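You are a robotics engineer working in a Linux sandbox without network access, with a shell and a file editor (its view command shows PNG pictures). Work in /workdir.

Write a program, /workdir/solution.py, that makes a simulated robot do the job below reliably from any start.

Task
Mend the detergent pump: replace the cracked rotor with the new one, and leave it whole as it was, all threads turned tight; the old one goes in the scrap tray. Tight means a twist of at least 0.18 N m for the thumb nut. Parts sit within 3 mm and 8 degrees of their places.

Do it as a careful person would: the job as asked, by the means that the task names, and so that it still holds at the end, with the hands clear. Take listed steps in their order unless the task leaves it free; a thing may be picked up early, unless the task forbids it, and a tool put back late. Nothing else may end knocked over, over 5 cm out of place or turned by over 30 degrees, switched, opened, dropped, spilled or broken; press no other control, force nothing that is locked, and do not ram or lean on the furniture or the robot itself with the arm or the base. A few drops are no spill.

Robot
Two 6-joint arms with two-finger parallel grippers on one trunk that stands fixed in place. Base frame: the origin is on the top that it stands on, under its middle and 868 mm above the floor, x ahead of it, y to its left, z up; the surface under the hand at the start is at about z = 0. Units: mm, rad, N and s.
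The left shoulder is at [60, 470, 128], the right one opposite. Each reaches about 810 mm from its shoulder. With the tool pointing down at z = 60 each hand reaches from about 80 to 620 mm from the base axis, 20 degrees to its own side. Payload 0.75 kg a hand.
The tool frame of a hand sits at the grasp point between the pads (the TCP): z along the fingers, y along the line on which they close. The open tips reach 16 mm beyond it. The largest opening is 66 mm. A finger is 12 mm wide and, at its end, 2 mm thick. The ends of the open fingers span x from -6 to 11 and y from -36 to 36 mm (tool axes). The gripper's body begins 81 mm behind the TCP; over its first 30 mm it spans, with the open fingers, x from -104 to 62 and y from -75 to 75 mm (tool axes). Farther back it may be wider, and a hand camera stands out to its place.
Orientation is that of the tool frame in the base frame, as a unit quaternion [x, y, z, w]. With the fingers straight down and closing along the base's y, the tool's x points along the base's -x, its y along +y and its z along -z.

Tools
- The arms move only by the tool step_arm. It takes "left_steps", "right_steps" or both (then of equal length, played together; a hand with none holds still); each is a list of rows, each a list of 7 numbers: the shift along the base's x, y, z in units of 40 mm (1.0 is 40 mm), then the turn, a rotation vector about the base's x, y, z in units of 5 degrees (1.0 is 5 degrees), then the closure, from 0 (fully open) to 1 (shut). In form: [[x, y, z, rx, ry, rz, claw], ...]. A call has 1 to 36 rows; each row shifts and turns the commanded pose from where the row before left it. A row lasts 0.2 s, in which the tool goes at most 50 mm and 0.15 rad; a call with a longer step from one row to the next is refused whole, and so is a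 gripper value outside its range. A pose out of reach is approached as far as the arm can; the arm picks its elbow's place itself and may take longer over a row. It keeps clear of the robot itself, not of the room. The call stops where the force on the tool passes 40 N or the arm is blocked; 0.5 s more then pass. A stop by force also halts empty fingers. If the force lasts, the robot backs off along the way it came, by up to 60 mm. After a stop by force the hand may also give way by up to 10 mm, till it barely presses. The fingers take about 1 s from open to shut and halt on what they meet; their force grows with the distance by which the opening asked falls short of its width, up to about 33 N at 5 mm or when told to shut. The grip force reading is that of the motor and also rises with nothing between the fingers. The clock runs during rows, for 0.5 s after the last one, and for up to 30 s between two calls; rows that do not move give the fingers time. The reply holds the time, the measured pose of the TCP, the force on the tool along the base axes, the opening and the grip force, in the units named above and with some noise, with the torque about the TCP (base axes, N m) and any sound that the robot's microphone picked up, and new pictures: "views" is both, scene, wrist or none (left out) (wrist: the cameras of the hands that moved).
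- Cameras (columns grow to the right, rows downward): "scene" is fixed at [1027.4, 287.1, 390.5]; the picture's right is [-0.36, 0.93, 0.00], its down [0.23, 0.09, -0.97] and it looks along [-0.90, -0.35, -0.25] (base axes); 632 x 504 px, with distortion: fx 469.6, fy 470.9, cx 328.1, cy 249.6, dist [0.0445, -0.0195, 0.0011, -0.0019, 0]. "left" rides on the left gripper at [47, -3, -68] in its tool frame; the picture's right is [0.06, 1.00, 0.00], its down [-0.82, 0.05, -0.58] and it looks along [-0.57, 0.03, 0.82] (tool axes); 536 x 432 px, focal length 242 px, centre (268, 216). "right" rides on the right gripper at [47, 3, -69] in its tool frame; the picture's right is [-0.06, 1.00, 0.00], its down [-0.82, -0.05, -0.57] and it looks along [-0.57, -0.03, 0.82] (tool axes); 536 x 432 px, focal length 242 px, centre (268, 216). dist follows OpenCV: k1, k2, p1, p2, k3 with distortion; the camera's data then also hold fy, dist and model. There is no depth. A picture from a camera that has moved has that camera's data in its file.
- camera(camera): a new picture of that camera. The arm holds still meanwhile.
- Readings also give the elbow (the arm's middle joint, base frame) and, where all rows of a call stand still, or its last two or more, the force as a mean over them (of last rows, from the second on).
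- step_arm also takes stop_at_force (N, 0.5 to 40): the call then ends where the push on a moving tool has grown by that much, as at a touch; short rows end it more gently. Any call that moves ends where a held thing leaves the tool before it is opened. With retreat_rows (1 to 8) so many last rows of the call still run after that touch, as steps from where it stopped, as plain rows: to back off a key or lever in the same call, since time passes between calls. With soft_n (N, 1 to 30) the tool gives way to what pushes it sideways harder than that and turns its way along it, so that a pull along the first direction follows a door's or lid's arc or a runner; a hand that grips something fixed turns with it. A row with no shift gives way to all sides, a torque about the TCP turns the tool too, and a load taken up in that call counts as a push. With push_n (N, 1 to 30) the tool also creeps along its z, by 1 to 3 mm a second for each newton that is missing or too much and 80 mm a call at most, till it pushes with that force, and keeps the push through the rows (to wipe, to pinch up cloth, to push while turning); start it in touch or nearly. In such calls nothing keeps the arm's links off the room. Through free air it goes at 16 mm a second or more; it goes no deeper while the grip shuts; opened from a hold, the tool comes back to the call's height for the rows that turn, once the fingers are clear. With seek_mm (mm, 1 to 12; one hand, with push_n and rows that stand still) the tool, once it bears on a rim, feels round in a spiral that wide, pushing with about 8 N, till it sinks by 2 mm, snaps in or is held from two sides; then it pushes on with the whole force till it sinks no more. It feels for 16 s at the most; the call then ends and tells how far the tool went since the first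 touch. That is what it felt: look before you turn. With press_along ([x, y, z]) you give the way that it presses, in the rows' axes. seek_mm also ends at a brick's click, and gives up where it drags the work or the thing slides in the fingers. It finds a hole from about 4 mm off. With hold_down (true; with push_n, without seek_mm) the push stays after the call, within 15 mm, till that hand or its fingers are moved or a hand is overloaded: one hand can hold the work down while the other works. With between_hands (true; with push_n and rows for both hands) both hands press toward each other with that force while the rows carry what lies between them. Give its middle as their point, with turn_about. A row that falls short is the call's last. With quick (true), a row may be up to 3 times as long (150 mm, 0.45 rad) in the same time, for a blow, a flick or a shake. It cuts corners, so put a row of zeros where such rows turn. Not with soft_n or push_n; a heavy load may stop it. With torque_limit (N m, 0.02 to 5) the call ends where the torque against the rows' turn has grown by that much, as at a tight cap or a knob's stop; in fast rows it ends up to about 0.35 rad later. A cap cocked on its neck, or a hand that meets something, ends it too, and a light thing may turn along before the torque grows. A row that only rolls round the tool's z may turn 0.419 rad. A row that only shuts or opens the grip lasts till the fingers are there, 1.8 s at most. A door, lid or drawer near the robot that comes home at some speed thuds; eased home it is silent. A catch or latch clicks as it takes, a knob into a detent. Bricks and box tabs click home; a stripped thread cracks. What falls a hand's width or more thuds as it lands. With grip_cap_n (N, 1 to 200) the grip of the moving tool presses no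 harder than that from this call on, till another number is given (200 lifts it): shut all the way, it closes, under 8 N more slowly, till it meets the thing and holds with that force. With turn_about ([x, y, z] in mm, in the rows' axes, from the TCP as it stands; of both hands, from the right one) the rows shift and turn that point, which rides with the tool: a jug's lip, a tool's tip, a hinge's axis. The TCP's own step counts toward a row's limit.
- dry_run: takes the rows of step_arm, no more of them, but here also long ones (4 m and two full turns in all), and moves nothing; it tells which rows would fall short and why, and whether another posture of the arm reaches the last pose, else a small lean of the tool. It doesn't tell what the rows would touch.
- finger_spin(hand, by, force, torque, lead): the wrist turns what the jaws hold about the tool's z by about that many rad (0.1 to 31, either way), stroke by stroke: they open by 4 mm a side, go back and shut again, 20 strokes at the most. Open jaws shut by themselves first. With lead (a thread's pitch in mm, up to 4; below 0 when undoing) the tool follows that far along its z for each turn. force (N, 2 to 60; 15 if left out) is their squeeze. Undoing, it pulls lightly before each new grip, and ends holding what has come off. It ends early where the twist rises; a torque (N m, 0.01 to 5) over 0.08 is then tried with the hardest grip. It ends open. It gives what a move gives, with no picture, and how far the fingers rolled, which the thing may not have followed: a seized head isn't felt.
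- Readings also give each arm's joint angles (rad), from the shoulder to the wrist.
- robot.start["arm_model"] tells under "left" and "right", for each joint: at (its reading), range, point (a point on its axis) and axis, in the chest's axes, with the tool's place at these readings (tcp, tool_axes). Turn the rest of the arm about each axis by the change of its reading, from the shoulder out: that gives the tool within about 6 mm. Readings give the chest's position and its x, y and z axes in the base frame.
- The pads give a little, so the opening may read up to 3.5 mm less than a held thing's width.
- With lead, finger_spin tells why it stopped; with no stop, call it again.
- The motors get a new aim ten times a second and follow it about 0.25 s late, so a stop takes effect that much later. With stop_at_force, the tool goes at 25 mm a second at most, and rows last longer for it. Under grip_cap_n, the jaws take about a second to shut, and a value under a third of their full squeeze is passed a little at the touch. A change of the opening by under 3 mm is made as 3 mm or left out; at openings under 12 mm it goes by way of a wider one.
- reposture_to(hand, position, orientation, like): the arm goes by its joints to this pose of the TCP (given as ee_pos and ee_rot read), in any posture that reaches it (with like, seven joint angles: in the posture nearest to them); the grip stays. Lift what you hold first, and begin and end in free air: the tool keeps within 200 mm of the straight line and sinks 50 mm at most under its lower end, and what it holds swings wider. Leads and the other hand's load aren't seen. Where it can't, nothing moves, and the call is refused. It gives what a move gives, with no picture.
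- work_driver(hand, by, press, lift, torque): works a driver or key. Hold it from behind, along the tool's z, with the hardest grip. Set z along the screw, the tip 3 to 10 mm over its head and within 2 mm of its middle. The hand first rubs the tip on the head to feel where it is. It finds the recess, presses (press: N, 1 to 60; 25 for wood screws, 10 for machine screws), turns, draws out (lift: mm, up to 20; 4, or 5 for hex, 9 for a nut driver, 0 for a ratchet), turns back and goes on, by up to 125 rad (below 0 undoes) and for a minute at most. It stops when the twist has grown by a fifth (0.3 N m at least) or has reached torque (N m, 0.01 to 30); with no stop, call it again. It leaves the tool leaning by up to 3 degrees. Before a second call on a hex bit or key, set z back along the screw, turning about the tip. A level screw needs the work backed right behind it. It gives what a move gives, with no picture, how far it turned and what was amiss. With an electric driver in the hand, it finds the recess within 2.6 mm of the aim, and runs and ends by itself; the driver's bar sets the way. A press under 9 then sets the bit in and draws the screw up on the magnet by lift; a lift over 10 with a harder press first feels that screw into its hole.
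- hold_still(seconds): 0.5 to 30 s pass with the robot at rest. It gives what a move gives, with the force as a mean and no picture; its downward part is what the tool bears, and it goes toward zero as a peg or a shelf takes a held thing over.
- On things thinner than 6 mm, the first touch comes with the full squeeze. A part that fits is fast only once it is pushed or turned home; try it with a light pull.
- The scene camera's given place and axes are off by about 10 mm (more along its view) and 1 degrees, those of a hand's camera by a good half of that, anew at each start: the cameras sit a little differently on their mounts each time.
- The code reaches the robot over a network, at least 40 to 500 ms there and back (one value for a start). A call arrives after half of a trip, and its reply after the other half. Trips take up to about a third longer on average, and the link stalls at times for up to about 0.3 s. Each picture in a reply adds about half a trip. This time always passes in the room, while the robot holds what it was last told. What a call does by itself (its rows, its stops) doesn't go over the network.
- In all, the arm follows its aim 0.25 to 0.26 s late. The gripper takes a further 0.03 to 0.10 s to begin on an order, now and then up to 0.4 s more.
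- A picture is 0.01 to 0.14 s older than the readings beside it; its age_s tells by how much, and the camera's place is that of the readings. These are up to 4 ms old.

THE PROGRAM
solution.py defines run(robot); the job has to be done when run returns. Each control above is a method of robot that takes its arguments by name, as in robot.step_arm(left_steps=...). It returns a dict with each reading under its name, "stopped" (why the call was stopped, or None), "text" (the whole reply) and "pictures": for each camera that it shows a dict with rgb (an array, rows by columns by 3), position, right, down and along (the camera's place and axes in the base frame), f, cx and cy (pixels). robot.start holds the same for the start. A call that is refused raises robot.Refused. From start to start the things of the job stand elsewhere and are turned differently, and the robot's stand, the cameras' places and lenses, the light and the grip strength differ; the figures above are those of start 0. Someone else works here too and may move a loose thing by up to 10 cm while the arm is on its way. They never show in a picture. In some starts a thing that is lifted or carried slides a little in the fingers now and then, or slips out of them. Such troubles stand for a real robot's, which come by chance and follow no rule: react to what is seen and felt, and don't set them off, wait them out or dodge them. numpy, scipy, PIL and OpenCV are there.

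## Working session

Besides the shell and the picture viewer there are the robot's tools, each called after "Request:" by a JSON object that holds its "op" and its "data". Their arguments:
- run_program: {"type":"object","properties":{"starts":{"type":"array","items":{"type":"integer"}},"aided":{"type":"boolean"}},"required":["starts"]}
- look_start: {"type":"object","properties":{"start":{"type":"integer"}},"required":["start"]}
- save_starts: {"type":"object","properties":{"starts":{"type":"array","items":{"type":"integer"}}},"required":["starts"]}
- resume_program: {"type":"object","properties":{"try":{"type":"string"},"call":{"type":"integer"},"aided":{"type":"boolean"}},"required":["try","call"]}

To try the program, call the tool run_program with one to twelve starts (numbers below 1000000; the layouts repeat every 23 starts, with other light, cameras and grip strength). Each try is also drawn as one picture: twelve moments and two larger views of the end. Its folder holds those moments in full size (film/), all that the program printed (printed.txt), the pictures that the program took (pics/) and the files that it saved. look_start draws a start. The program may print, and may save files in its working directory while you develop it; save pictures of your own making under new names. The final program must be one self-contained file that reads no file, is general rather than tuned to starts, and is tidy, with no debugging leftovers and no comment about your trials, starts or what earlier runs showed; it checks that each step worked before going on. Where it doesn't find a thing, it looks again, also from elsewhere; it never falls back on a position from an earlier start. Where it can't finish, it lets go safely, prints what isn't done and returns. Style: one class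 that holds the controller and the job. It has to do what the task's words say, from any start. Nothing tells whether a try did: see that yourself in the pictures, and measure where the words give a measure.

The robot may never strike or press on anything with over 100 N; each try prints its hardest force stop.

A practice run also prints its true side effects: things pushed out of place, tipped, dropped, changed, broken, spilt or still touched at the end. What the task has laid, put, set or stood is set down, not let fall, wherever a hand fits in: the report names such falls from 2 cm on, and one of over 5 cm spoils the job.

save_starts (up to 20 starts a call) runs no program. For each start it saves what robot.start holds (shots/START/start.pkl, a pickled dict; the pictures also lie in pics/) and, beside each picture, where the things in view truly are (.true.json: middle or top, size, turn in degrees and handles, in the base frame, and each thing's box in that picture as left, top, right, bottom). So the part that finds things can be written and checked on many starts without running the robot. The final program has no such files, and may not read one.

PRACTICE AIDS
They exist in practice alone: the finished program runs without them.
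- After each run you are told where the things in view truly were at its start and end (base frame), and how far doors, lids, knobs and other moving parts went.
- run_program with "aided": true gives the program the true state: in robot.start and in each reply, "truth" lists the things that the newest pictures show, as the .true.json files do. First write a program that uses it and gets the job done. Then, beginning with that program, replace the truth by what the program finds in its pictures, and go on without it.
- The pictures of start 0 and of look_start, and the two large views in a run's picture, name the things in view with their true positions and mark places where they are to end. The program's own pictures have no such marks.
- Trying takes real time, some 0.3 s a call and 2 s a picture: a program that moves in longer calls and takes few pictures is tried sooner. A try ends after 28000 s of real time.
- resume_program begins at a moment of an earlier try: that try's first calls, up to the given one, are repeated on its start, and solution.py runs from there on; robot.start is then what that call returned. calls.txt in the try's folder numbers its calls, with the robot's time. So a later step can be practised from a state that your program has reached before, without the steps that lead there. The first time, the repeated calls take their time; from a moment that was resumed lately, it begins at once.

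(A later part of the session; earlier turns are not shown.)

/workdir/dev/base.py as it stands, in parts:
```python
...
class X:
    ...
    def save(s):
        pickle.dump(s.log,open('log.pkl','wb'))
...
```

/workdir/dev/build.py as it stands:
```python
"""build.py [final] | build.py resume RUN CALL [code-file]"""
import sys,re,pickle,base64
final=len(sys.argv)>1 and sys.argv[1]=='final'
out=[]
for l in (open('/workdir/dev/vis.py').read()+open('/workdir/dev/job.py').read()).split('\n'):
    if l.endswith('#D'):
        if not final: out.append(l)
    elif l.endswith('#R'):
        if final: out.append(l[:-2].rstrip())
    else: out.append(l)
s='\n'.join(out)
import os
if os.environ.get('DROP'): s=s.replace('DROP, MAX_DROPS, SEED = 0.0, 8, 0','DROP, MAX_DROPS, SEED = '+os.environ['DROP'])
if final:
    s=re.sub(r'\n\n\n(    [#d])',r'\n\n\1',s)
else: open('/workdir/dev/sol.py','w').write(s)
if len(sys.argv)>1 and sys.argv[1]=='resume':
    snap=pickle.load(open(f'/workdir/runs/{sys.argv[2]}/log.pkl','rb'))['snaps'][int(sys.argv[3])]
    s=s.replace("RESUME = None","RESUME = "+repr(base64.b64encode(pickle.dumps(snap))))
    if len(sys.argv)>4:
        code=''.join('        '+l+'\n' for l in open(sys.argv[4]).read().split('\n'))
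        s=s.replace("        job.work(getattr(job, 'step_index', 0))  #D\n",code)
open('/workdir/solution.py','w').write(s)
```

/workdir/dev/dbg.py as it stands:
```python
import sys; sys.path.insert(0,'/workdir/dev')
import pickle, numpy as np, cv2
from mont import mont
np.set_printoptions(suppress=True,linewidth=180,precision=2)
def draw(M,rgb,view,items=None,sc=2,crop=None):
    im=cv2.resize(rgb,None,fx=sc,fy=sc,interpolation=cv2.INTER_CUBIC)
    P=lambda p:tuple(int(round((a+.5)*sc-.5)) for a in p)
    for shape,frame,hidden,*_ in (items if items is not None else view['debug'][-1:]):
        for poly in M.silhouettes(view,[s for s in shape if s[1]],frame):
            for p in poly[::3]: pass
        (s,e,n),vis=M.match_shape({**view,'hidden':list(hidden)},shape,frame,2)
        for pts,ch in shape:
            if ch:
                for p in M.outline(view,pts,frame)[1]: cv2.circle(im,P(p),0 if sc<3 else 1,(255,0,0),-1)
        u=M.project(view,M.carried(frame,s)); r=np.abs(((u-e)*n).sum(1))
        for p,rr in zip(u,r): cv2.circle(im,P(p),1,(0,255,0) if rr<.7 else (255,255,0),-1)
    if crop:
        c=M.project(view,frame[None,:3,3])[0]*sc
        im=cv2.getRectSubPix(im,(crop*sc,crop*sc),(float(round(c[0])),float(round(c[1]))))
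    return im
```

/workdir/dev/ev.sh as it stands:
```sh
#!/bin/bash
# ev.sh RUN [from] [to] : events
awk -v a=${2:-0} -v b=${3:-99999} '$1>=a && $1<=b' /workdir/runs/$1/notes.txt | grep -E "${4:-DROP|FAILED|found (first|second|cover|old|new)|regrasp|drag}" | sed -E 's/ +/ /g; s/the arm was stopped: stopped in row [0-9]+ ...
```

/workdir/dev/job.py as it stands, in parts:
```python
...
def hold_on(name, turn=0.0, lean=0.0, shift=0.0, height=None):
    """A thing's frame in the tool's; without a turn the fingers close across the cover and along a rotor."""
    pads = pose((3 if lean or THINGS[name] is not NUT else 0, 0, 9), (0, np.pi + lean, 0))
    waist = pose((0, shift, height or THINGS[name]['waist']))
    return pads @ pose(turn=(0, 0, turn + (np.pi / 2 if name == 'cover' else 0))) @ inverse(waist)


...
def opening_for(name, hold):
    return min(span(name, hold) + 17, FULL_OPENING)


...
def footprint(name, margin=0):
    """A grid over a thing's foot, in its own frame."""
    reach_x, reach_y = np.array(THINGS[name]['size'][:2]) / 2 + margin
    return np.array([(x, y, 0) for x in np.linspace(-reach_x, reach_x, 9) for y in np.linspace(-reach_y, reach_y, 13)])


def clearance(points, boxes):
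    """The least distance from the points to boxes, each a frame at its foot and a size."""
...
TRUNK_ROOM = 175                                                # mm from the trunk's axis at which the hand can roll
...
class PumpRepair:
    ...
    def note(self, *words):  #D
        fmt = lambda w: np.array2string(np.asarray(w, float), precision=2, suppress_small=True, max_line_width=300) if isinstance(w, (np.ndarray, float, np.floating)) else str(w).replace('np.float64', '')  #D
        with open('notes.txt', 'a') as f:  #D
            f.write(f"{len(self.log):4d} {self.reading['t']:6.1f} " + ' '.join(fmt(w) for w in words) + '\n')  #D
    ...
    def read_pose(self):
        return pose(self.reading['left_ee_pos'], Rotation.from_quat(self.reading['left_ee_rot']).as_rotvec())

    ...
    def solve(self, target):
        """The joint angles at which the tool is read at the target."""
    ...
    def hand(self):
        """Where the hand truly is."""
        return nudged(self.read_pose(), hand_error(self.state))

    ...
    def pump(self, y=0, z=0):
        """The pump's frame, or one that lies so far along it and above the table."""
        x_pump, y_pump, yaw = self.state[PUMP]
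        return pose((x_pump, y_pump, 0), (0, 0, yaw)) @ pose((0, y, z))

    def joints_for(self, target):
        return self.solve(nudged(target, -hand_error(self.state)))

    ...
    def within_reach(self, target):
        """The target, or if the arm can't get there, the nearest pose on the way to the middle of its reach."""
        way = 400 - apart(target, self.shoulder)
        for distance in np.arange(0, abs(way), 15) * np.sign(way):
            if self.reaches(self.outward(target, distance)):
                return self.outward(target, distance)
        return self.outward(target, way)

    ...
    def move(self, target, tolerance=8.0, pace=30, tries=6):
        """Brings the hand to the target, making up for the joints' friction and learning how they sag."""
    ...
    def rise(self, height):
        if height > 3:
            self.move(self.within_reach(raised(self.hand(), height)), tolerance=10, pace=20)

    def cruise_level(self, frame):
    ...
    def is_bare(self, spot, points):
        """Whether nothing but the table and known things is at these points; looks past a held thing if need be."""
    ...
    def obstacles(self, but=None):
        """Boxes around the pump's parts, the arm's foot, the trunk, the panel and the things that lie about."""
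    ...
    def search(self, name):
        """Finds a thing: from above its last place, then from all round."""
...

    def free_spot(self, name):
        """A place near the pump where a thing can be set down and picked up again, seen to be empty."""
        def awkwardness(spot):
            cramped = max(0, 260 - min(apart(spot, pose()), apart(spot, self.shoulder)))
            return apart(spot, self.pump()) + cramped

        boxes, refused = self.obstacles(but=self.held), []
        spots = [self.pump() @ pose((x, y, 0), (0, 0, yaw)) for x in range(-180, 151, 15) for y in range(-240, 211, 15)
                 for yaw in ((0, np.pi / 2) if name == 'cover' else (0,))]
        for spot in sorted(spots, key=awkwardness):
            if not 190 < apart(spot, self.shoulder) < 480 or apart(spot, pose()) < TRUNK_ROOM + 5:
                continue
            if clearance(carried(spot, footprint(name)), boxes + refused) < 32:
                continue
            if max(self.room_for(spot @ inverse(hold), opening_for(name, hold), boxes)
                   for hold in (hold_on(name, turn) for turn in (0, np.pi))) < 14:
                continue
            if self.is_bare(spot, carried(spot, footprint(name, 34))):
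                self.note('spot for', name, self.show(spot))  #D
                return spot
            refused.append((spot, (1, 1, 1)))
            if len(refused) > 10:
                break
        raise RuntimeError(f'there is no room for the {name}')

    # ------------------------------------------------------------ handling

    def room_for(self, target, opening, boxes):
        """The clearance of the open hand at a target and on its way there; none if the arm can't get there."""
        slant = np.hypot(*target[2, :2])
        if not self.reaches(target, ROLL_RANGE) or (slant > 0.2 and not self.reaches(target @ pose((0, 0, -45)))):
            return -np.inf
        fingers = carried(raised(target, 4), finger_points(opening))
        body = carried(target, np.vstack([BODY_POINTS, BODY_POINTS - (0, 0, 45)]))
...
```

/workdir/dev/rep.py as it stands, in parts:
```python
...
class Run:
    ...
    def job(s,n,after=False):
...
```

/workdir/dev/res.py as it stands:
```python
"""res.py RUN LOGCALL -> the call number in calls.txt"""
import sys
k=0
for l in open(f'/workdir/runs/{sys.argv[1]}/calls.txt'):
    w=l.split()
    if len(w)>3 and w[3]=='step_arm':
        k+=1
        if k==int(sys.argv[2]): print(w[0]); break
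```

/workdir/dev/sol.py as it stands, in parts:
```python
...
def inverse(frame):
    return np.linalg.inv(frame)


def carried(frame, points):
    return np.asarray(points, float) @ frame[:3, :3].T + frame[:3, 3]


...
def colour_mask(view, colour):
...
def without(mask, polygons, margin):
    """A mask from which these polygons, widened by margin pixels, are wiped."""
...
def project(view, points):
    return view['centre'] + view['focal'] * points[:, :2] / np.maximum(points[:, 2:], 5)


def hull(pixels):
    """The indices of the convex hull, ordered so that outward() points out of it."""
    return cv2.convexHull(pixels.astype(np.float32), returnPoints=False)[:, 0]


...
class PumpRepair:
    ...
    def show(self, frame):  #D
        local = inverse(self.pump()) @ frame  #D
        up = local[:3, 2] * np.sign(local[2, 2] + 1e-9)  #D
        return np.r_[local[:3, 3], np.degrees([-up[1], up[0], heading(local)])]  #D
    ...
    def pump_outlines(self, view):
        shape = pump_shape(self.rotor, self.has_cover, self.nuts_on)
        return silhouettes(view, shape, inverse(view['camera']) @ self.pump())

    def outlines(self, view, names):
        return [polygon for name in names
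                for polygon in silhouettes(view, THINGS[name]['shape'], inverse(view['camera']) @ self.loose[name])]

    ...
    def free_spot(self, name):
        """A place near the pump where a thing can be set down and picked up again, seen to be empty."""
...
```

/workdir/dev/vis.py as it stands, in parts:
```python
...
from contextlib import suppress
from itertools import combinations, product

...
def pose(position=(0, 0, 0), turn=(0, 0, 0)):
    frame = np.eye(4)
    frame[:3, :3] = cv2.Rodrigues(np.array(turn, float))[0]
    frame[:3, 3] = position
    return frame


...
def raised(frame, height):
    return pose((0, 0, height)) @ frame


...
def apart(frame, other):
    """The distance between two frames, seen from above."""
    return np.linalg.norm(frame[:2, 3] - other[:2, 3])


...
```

```bash
cd /workdir/dev && cat > v28.py <<'E'
from rep import *
R=Run('040_start63')
j,v=R.job(229,True)
j.meets_itself=lambda *a:False
j.failures=0
seen=[]
def bare(spot,points):
    seen.append((spot,points)); return False
j.is_bare=bare
try: j.free_spot('cover')
except RuntimeError as e: print(e)
for s,p in seen: print(j.show(s),s[:2,3])
im=j.reading['pictures']['left']['rgb'].copy()
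pix=project(v,carried(inverse(v['camera']),seen[0][1])); border=pix[hull(pix)].astype(np.int32)
region=cv2.fillConvexPoly(np.zeros(v['size'][::-1],np.uint8),border,1)
region=without(region,v['hidden']+j.pump_outlines(v)+j.outlines(v,j.loose),8)
bad=(region>0)&~colour_mask(v,'table')
im2=im.copy(); im2[bad]=(255,0,255); cv2.polylines(im2,[border],True,(0,255,0),1)
Image.fromarray(np.hstack([im,im2])).save('m.png')
E
python3 v28.py
```

```text
there is no room for the cover
[ 90. 165.   0.  -0.   0.  90.] [307.42 383.93]
```

View /workdir/dev/m.png

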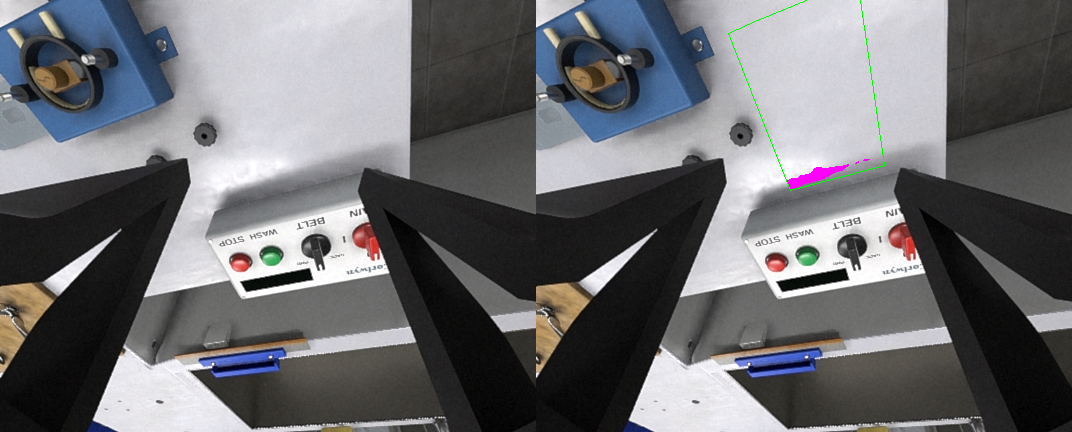

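```bash
cd /workdir && python3 - <<'E'
s=open('dev/job.py').read()
old='''        if height > 3:
            self.move(self.within_reach(raised(self.hand(), height)), tolerance=10, pace=20)
'''
new='''        """Lifts the hand by a height, or by more where it has to swerve to stay within reach."""
        if height > 3:
            for lift in height + np.arange(0, 121, 20):
                target = self.within_reach(raised(self.hand(), lift))
                if apart(target, self.hand()) < 0.6 * lift:
                    break
            self.move(target, tolerance=10, pace=20)
'''
assert old in s
s=s.replace(old,new)
a=s.index("    def free_spot(self, name):"); b=s.index("    # ------------------------------------------------------------ handling")
new='''    def roomy_spots(self, name, margin):
        """Places at which a thing would keep a margin to all that is known and leave the hand room, the best first."""
        def awkwardness(spot):
            cramped = max(0, 260 - min(apart(spot, pose()), apart(spot, self.shoulder)))
            return apart(spot, self.pump()) + cramped

        boxes, holds = self.obstacles(but=self.held), [hold_on(name, turn) for turn in (0, np.pi)]
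        spots = [self.pump() @ pose((x, y, 0), (0, 0, yaw)) for x in range(-180, 151, 15) for y in range(-240, 211, 15)
                 for yaw in ((0, np.pi / 2) if name == 'cover' else (0,))]
        for spot in sorted(spots, key=awkwardness):
            if (190 < apart(spot, self.shoulder) < 480 and apart(spot, pose()) > TRUNK_ROOM + 5
                    and clearance(carried(spot, footprint(name)), boxes) > margin
                    and any(self.room_for(spot @ inverse(hold), opening_for(name, hold), boxes) > 0.44 * margin
                            for hold in holds)):
                yield spot
                boxes = boxes + [(spot, (1, 1, 1))]

    def free_spot(self, name):
        """A place near the pump where a thing can be set down and picked up again, seen to be empty."""
        for margin in (32, 18):
            for spot in islice(self.roomy_spots(name, margin), 10):
                if self.is_bare(spot, carried(spot, footprint(name, margin + 2))):
                    self.note('spot for', name, self.show(spot), margin)  #D
                    return spot
        raise RuntimeError(f'there is no room for the {name}')

'''
s=s[:a]+new+s[b:]
open('dev/job.py','w').write(s)
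v=open('dev/vis.py').read()
v=v.replace("from itertools import combinations, product","from itertools import combinations, islice, product")
open('dev/vis.py','w').write(v)
E
python3 dev/build.py && cd dev && cat > v29.py <<'E'
from rep import *
R=Run('040_start63')
j,v=R.job(229,True)
j.meets_itself=lambda *a:False
for m in (32,18): print(m,[j.show(s)[[0,1,5]].round().tolist() for s in islice(j.roomy_spots('cover',m),10)])
R=Run('040_start68')
j,v=R.job(635,True)
j.reading=dict(R.log[639]); j.joints=j.solve(j.read_pose())
j.move=lambda t,**k: print('from',j.hand()[:3,3].round(),'to',t[:3,3].round())
for h in (20,40,100): j.rise(h)
for lift in range(0,140,10): print(lift, round(apart(j.within_reach(raised(j.hand(),lift)),j.hand())), j.joints_for(raised(j.hand(),lift)).round(2))
E
python3 v29.py
```

```text
32 [[90.0, 165.0, 90.0]]
18 [[75.0, 150.0, 90.0], [-120.0, -60.0, 90.0], [-180.0, 45.0, 0.0], [15.0, 165.0, 0.0], [105.0, 210.0, 90.0], [-180.0, -30.0, 0.0]]
from [108. 223.  24.] to [108. 223. 104.]
from [108. 223.  24.] to [108. 223. 104.]
from [108. 223.  24.] to [108. 223. 124.]
0 0 [ 1.23 -0.27  2.93  2.54  0.32 -2.73]
10 149 [ 1.23 -0.34  2.92  2.36  0.26 -2.55]
20 149 [ 1.23 -0.41  2.91  2.09  0.21 -2.27]
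30 149 [ 1.23 -0.47  2.89  1.72  0.18 -1.89]
40 149 [ 1.23 -0.52  2.87  1.33  0.19 -1.49]
50 149 [ 1.23 -0.57  2.85  1.01  0.21 -1.17]
60 149 [ 1.23 -0.62  2.83  0.8   0.25 -0.95]
70 149 [ 1.23 -0.65  2.81  0.65  0.3  -0.8 ]
80 0 [ 1.23 -0.69  2.78  0.56  0.35 -0.7 ]
90 0 [ 1.23 -0.72  2.76  0.49  0.39 -0.63]
100 0 [ 1.23 -0.74  2.73  0.43  0.44 -0.57]
110 0 [ 1.23 -0.76  2.71  0.4   0.48 -0.53]
120 0 [ 1.23 -0.78  2.68  0.36  0.53 -0.49]
130 0 [ 1.23 -0.8   2.65  0.34  0.57 -0.46]
```

```bash
cd /workdir && python3 dev/build.py resume 040_start68 617 && python3 dev/res.py 040_start68 617; python3 dev/res.py 040_start63 227
```

```text
618
227
```

Request:
{"op": "resume_program", "data": {"try": "040_start68", "call": 618, "aided": true}}

```text
start 68: the program ran to its end; ended at 1119 s after 155 calls; force stops 0; side effects: none; picture: runs/041_start68/film.png
truly, at the start (base frame, mm): new rotor middle [141.0, 272.0, 14.0], turned 150.0 degrees; pump cover middle [220.0, 220.0, 69.0], turned -90.0 degrees; thumb nut middle [220.0, 262.0, 82.0], turned -90.0 degrees; thumb nut middle [220.0, 178.0, 82.0], turned -90.0 degrees; cracked rotor middle [220.0, 220.0, 64.0], turned -90.0 degrees; scrap tray top [125.0, 73.0, 4.0], turned -5.0 degrees; large wooden board middle [504.0, -413.0, 6.0], turned -90.0 degrees; fork middle [490.0, -271.0, 25.0], turned 68.0 degrees; fork middle [541.0, -252.0, 22.0], turned 144.0 degrees; green wash button middle [459.0, 329.0, 68.0], slid to -0.0 (shut 0.0, open 4.0); red stop button middle [459.0, 287.0, 68.0], slid to -0.0 (shut 0.0, open 4.0); belt switch middle [459.0, 385.0, 73.0], turned to 0.0 degrees (shut 0.0, open 50.0); main switch middle [459.0, 446.0, 73.0], turned to 0.0 degrees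 (shut 0.0, open 90.0)
truly, at the end (base frame, mm): new rotor middle [220.0, 220.0, 64.0], turned 91.0 degrees; pump cover middle [220.0, 220.0, 69.0], turned -91.0 degrees; thumb nut middle [220.0, 262.0, 82.0], turned -43.0 degrees; thumb nut middle [220.0, 178.0, 82.0], turned -51.0 degrees; cracked rotor middle [127.0, 72.0, 18.0], turned -126.0 degrees; scrap tray top [125.0, 73.0, 4.0], turned -5.0 degrees; large wooden board middle [504.0, -413.0, 6.0], turned -90.0 degrees; scrap tray middle [125.0, 73.0, 13.0], turned -5.0 degrees; red stop button middle [459.0, 287.0, 68.0], slid to -0.0 (shut 0.0, open 4.0); fork middle [490.0, -271.0, 25.0], turned 68.0 degrees; green wash button middle [459.0, 329.0, 68.0], slid to -0.0 (shut 0.0, open 4.0); fork middle [541.0, -252.0, 22.0], turned 144.0 degrees; belt switch middle [459.0, 385.0, 73.0], turned to 0.0 degrees (shut 0.0, open 50.0)
truly, parts that move: green wash button slides from 0 (shut) to 4 (open) mm: -0 at the start, -0 to -0 on the way, -0 at the end; red stop button slides from 0 (shut) to 4 (open) mm: -0 at the start, -0 to -0 on the way, -0 at the end; belt switch turns from 0 (shut) to 50 (open) degrees: 0 at the start, 0 to 0 on the way, 0 at the end; main switch turns from 0 (shut) to 90 (open) degrees: 0 at the start, 0 to 0 on the way, 0 at the end
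The second nut is tight at 0.36 N m.
The pump is mended, and the cracked rotor lies in the tray.
```

```bash
cd /workdir && W=150 dev/ev.sh 041_start68 0 80 "pick|regrasp|FAILED|!!" | head; python3 dev/build.py resume 040_start63 227
```

```text
4 pick second nut [-113.1 -11.4 12.2 -57.2 -0.6 89.9 ] merit 7.0 room 9.2 hold up [ 0.7 0. -0.7 ] hand lean -0.7
25 regrasp second nut [ 0.7 0.0 -0.7] [-4.0 -0.2 18.2]
49 pick second nut [103.7 -4.8 0.3 0. 0. 65.9] merit 23.3 room 18.3 hold up [ 0. 0. -1.] hand lean 0.
```

Request:
{"op": "resume_program", "data": {"try": "040_start63", "call": 227, "aided": true}}

```text
start 63: the program ran to its end; ended at 864 s after 355 calls; force stops 0; side effects: none; picture: runs/042_start63/film.png
truly, at the start (base frame, mm): new rotor middle [341.0, 105.0, 14.0], turned 167.0 degrees; pump cover middle [220.0, 220.0, 69.0], turned -90.0 degrees; thumb nut middle [220.0, 262.0, 82.0], turned -90.0 degrees; thumb nut middle [220.0, 178.0, 82.0], turned -90.0 degrees; cracked rotor middle [220.0, 220.0, 64.0], turned -90.0 degrees; large wooden board middle [504.0, -413.0, 6.0], turned -90.0 degrees; main switch middle [459.0, 446.0, 73.0], turned to 0.0 degrees (shut 0.0, open 90.0); belt switch middle [459.0, 385.0, 73.0], turned to 0.0 degrees (shut 0.0, open 50.0); green wash button middle [459.0, 329.0, 68.0], slid to -0.0 (shut 0.0, open 4.0); red stop button middle [459.0, 287.0, 68.0], slid to -0.0 (shut 0.0, open 4.0); fork middle [490.0, -271.0, 25.0], turned 68.0 degrees; fork middle [541.0, -252.0, 22.0], turned 144.0 degrees; scrap tray middle [134.0, 275.0, 13.0], turned 87.0 degrees
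truly, at the end (base frame, mm): new rotor middle [220.0, 220.0, 64.0], turned 90.0 degrees; pump cover middle [220.0, 220.0, 69.0], turned -90.0 degrees; thumb nut middle [220.0, 262.0, 82.0], turned 20.0 degrees; thumb nut middle [220.0, 178.0, 82.0], turned -107.0 degrees; cracked rotor middle [134.0, 272.0, 18.0], turned -93.0 degrees; scrap tray middle [134.0, 275.0, 13.0], turned 87.0 degrees; large wooden board middle [504.0, -413.0, 6.0], turned -90.0 degrees; red stop button middle [459.0, 287.0, 68.0], slid to -0.0 (shut 0.0, open 4.0); fork middle [490.0, -271.0, 25.0], turned 68.0 degrees; green wash button middle [459.0, 329.0, 68.0], slid to -0.0 (shut 0.0, open 4.0); fork middle [541.0, -252.0, 22.0], turned 144.0 degrees; belt switch middle [459.0, 385.0, 73.0], turned to 0.0 degrees (shut 0.0, open 50.0); main switch middle [459.0, 446.0, 73.0], turned to 0.0 degrees (shut 0.0, open 90.0)
truly, parts that move: main switch turns from 0 (shut) to 90 (open) degrees: 0 at the start, 0 to 0 on the way, 0 at the end; belt switch turns from 0 (shut) to 50 (open) degrees: 0 at the start, 0 to 0 on the way, 0 at the end; green wash button slides from 0 (shut) to 4 (open) mm: -0 at the start, -0 to -0 on the way, -0 at the end; red stop button slides from 0 (shut) to 4 (open) mm: -0 at the start, -0 to -0 on the way, -0 at the end
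The first nut is tight at 0.35 N m.
The second nut is tight at 0.37 N m.
The pump is mended, and the cracked rotor lies in the tray.
```

```bash
cd /workdir && cp dev/job.py dev/job_v7.py && python3 dev/build.py final && cp solution.py dev/final_b.py && python3 - <<'E'
import ast,re
s=open('/workdir/solution.py').read()
t=ast.parse(s)
L=s.split('\n')
print(len(L),'lines; long:',[i+1 for i,l in enumerate(L) if len(l)>120])
print('leftovers:',[(i+1,l) for i,l in enumerate(L) if re.search(r'#D|#R|self\.note|truth|truly\(|pickle|open\(|\bDROP\b|self\.log|snap|start \d|trial|\brun \d',l)])
print('classes',[n.name for n in t.body if isinstance(n,ast.ClassDef)])
names=[n.id for n in ast.walk(t) if isinstance(n,ast.Name) and isinstance(n.ctx,ast.Load)]+[n.attr for n in ast.walk(t) if isinstance(n,ast.Attribute)]
defs=[n.name for n in ast.walk(t) if isinstance(n,ast.FunctionDef)]+[x.id for n in t.body if isinstance(n,ast.Assign) for tt in n.targets for x in ast.walk(tt) if isinstance(x,ast.Name)]+[a.asname or a.name for n in t.body if isinstance(n,(ast.Import,ast.ImportFrom)) for a in n.names]
print('unused',[d for d in defs if d not in names])
import builtins
stored={n.id for n in ast.walk(t) if isinstance(n,ast.Name) and isinstance(n.ctx,ast.Store)}|{a.arg for n in ast.walk(t) if isinstance(n,ast.arguments) for a in n.args+n.kwonlyargs+[x for x in (n.vararg,n.kwarg) if x]}|set(defs)|{'PumpRepair','error'}|set(dir(builtins))
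print('undefined',{n.id for n in ast.walk(t) if isinstance(n,ast.Name)}-stored)
meth={n.name for n in ast.walk(t) if isinstance(n,ast.FunctionDef)}|{n.attr for n in ast.walk(t) if isinstance(n,ast.Attribute) and isinstance(n.ctx,ast.Store)}
print('unknown attrs',{n.attr for n in ast.walk(t) if isinstance(n,ast.Attribute) and isinstance(n.value,ast.Name) and n.value.id=='self'}-meth)
print('triple blanks',s.count('\n\n\n\n'))
E
tail -62 solution.py
```

```text
1631 lines; long: []
leftovers: []
classes ['PumpRepair']
unused ['run', '__init__']
undefined set()
unknown attrs set()
triple blanks 0
        if self.held:
            self.set_down(self.free_spot(self.held))

    def give_up(self):
        """Empties the hand, if need be by lowering what it holds onto whatever is below, and lifts it clear."""
        try:
            self.clear_hand()
        except (RuntimeError, self.robot.Refused):
            with suppress(RuntimeError, self.robot.Refused):
                for _ in range(30 if self.held else 0):
                    if self.touch(raised(self.hand(), -8)) > 5:
                        break
            with suppress(RuntimeError, self.robot.Refused):
                if self.held:
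                    self.release()
                self.rise(40)

    def attempt(self, step, *arguments):
        """Runs a step till it works; returns None then, else why it failed the last time."""
        reason = None
        for failures in range(TRIES):
            self.failures = failures
            try:
                if reason:
                    self.clear_hand()
                if self.lost:
                    self.find_lost()
                step(*arguments)
                return None
            except (RuntimeError, self.robot.Refused) as error:
                reason = str(error)
                print(f'A try failed: {reason}')
        return reason

    def withdraw(self):
        self.travel(self.viewpoint(self.pump(), 220))

    def work(self):
        steps = [('find the pump', self.survey),
                 ('find the tray', self.locate, 'tray'),
                 ('find the new rotor', self.locate, 'new rotor'),
                 ('take off the first nut', self.remove_nut, 'first nut'),
                 ('take off the second nut', self.remove_nut, 'second nut'),
                 ('take off the cover', self.remove_cover),
                 ('put the cracked rotor in the tray', self.scrap_rotor),
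                 ('fit the new rotor', self.fit_rotor),
                 ('fit the cover', self.fit_cover),
                 ('tighten the first nut', self.fit_nut, 'first nut'),
                 ('tighten the second nut', self.fit_nut, 'second nut'),
                 ('check that the cracked rotor is still in the tray', self.check_tray),
                 ('lift the hand clear', self.withdraw)]
        for index, (_, *step) in enumerate(steps):
            reason = self.attempt(*step)
            if reason:
                self.give_up()
                print(f"Not done: {'; '.join(words for words, *_ in steps[index:])} ({reason}).")
                return
        print('The pump is mended, and the cracked rotor lies in the tray.')


def run(robot):
    PumpRepair(robot).work()
```

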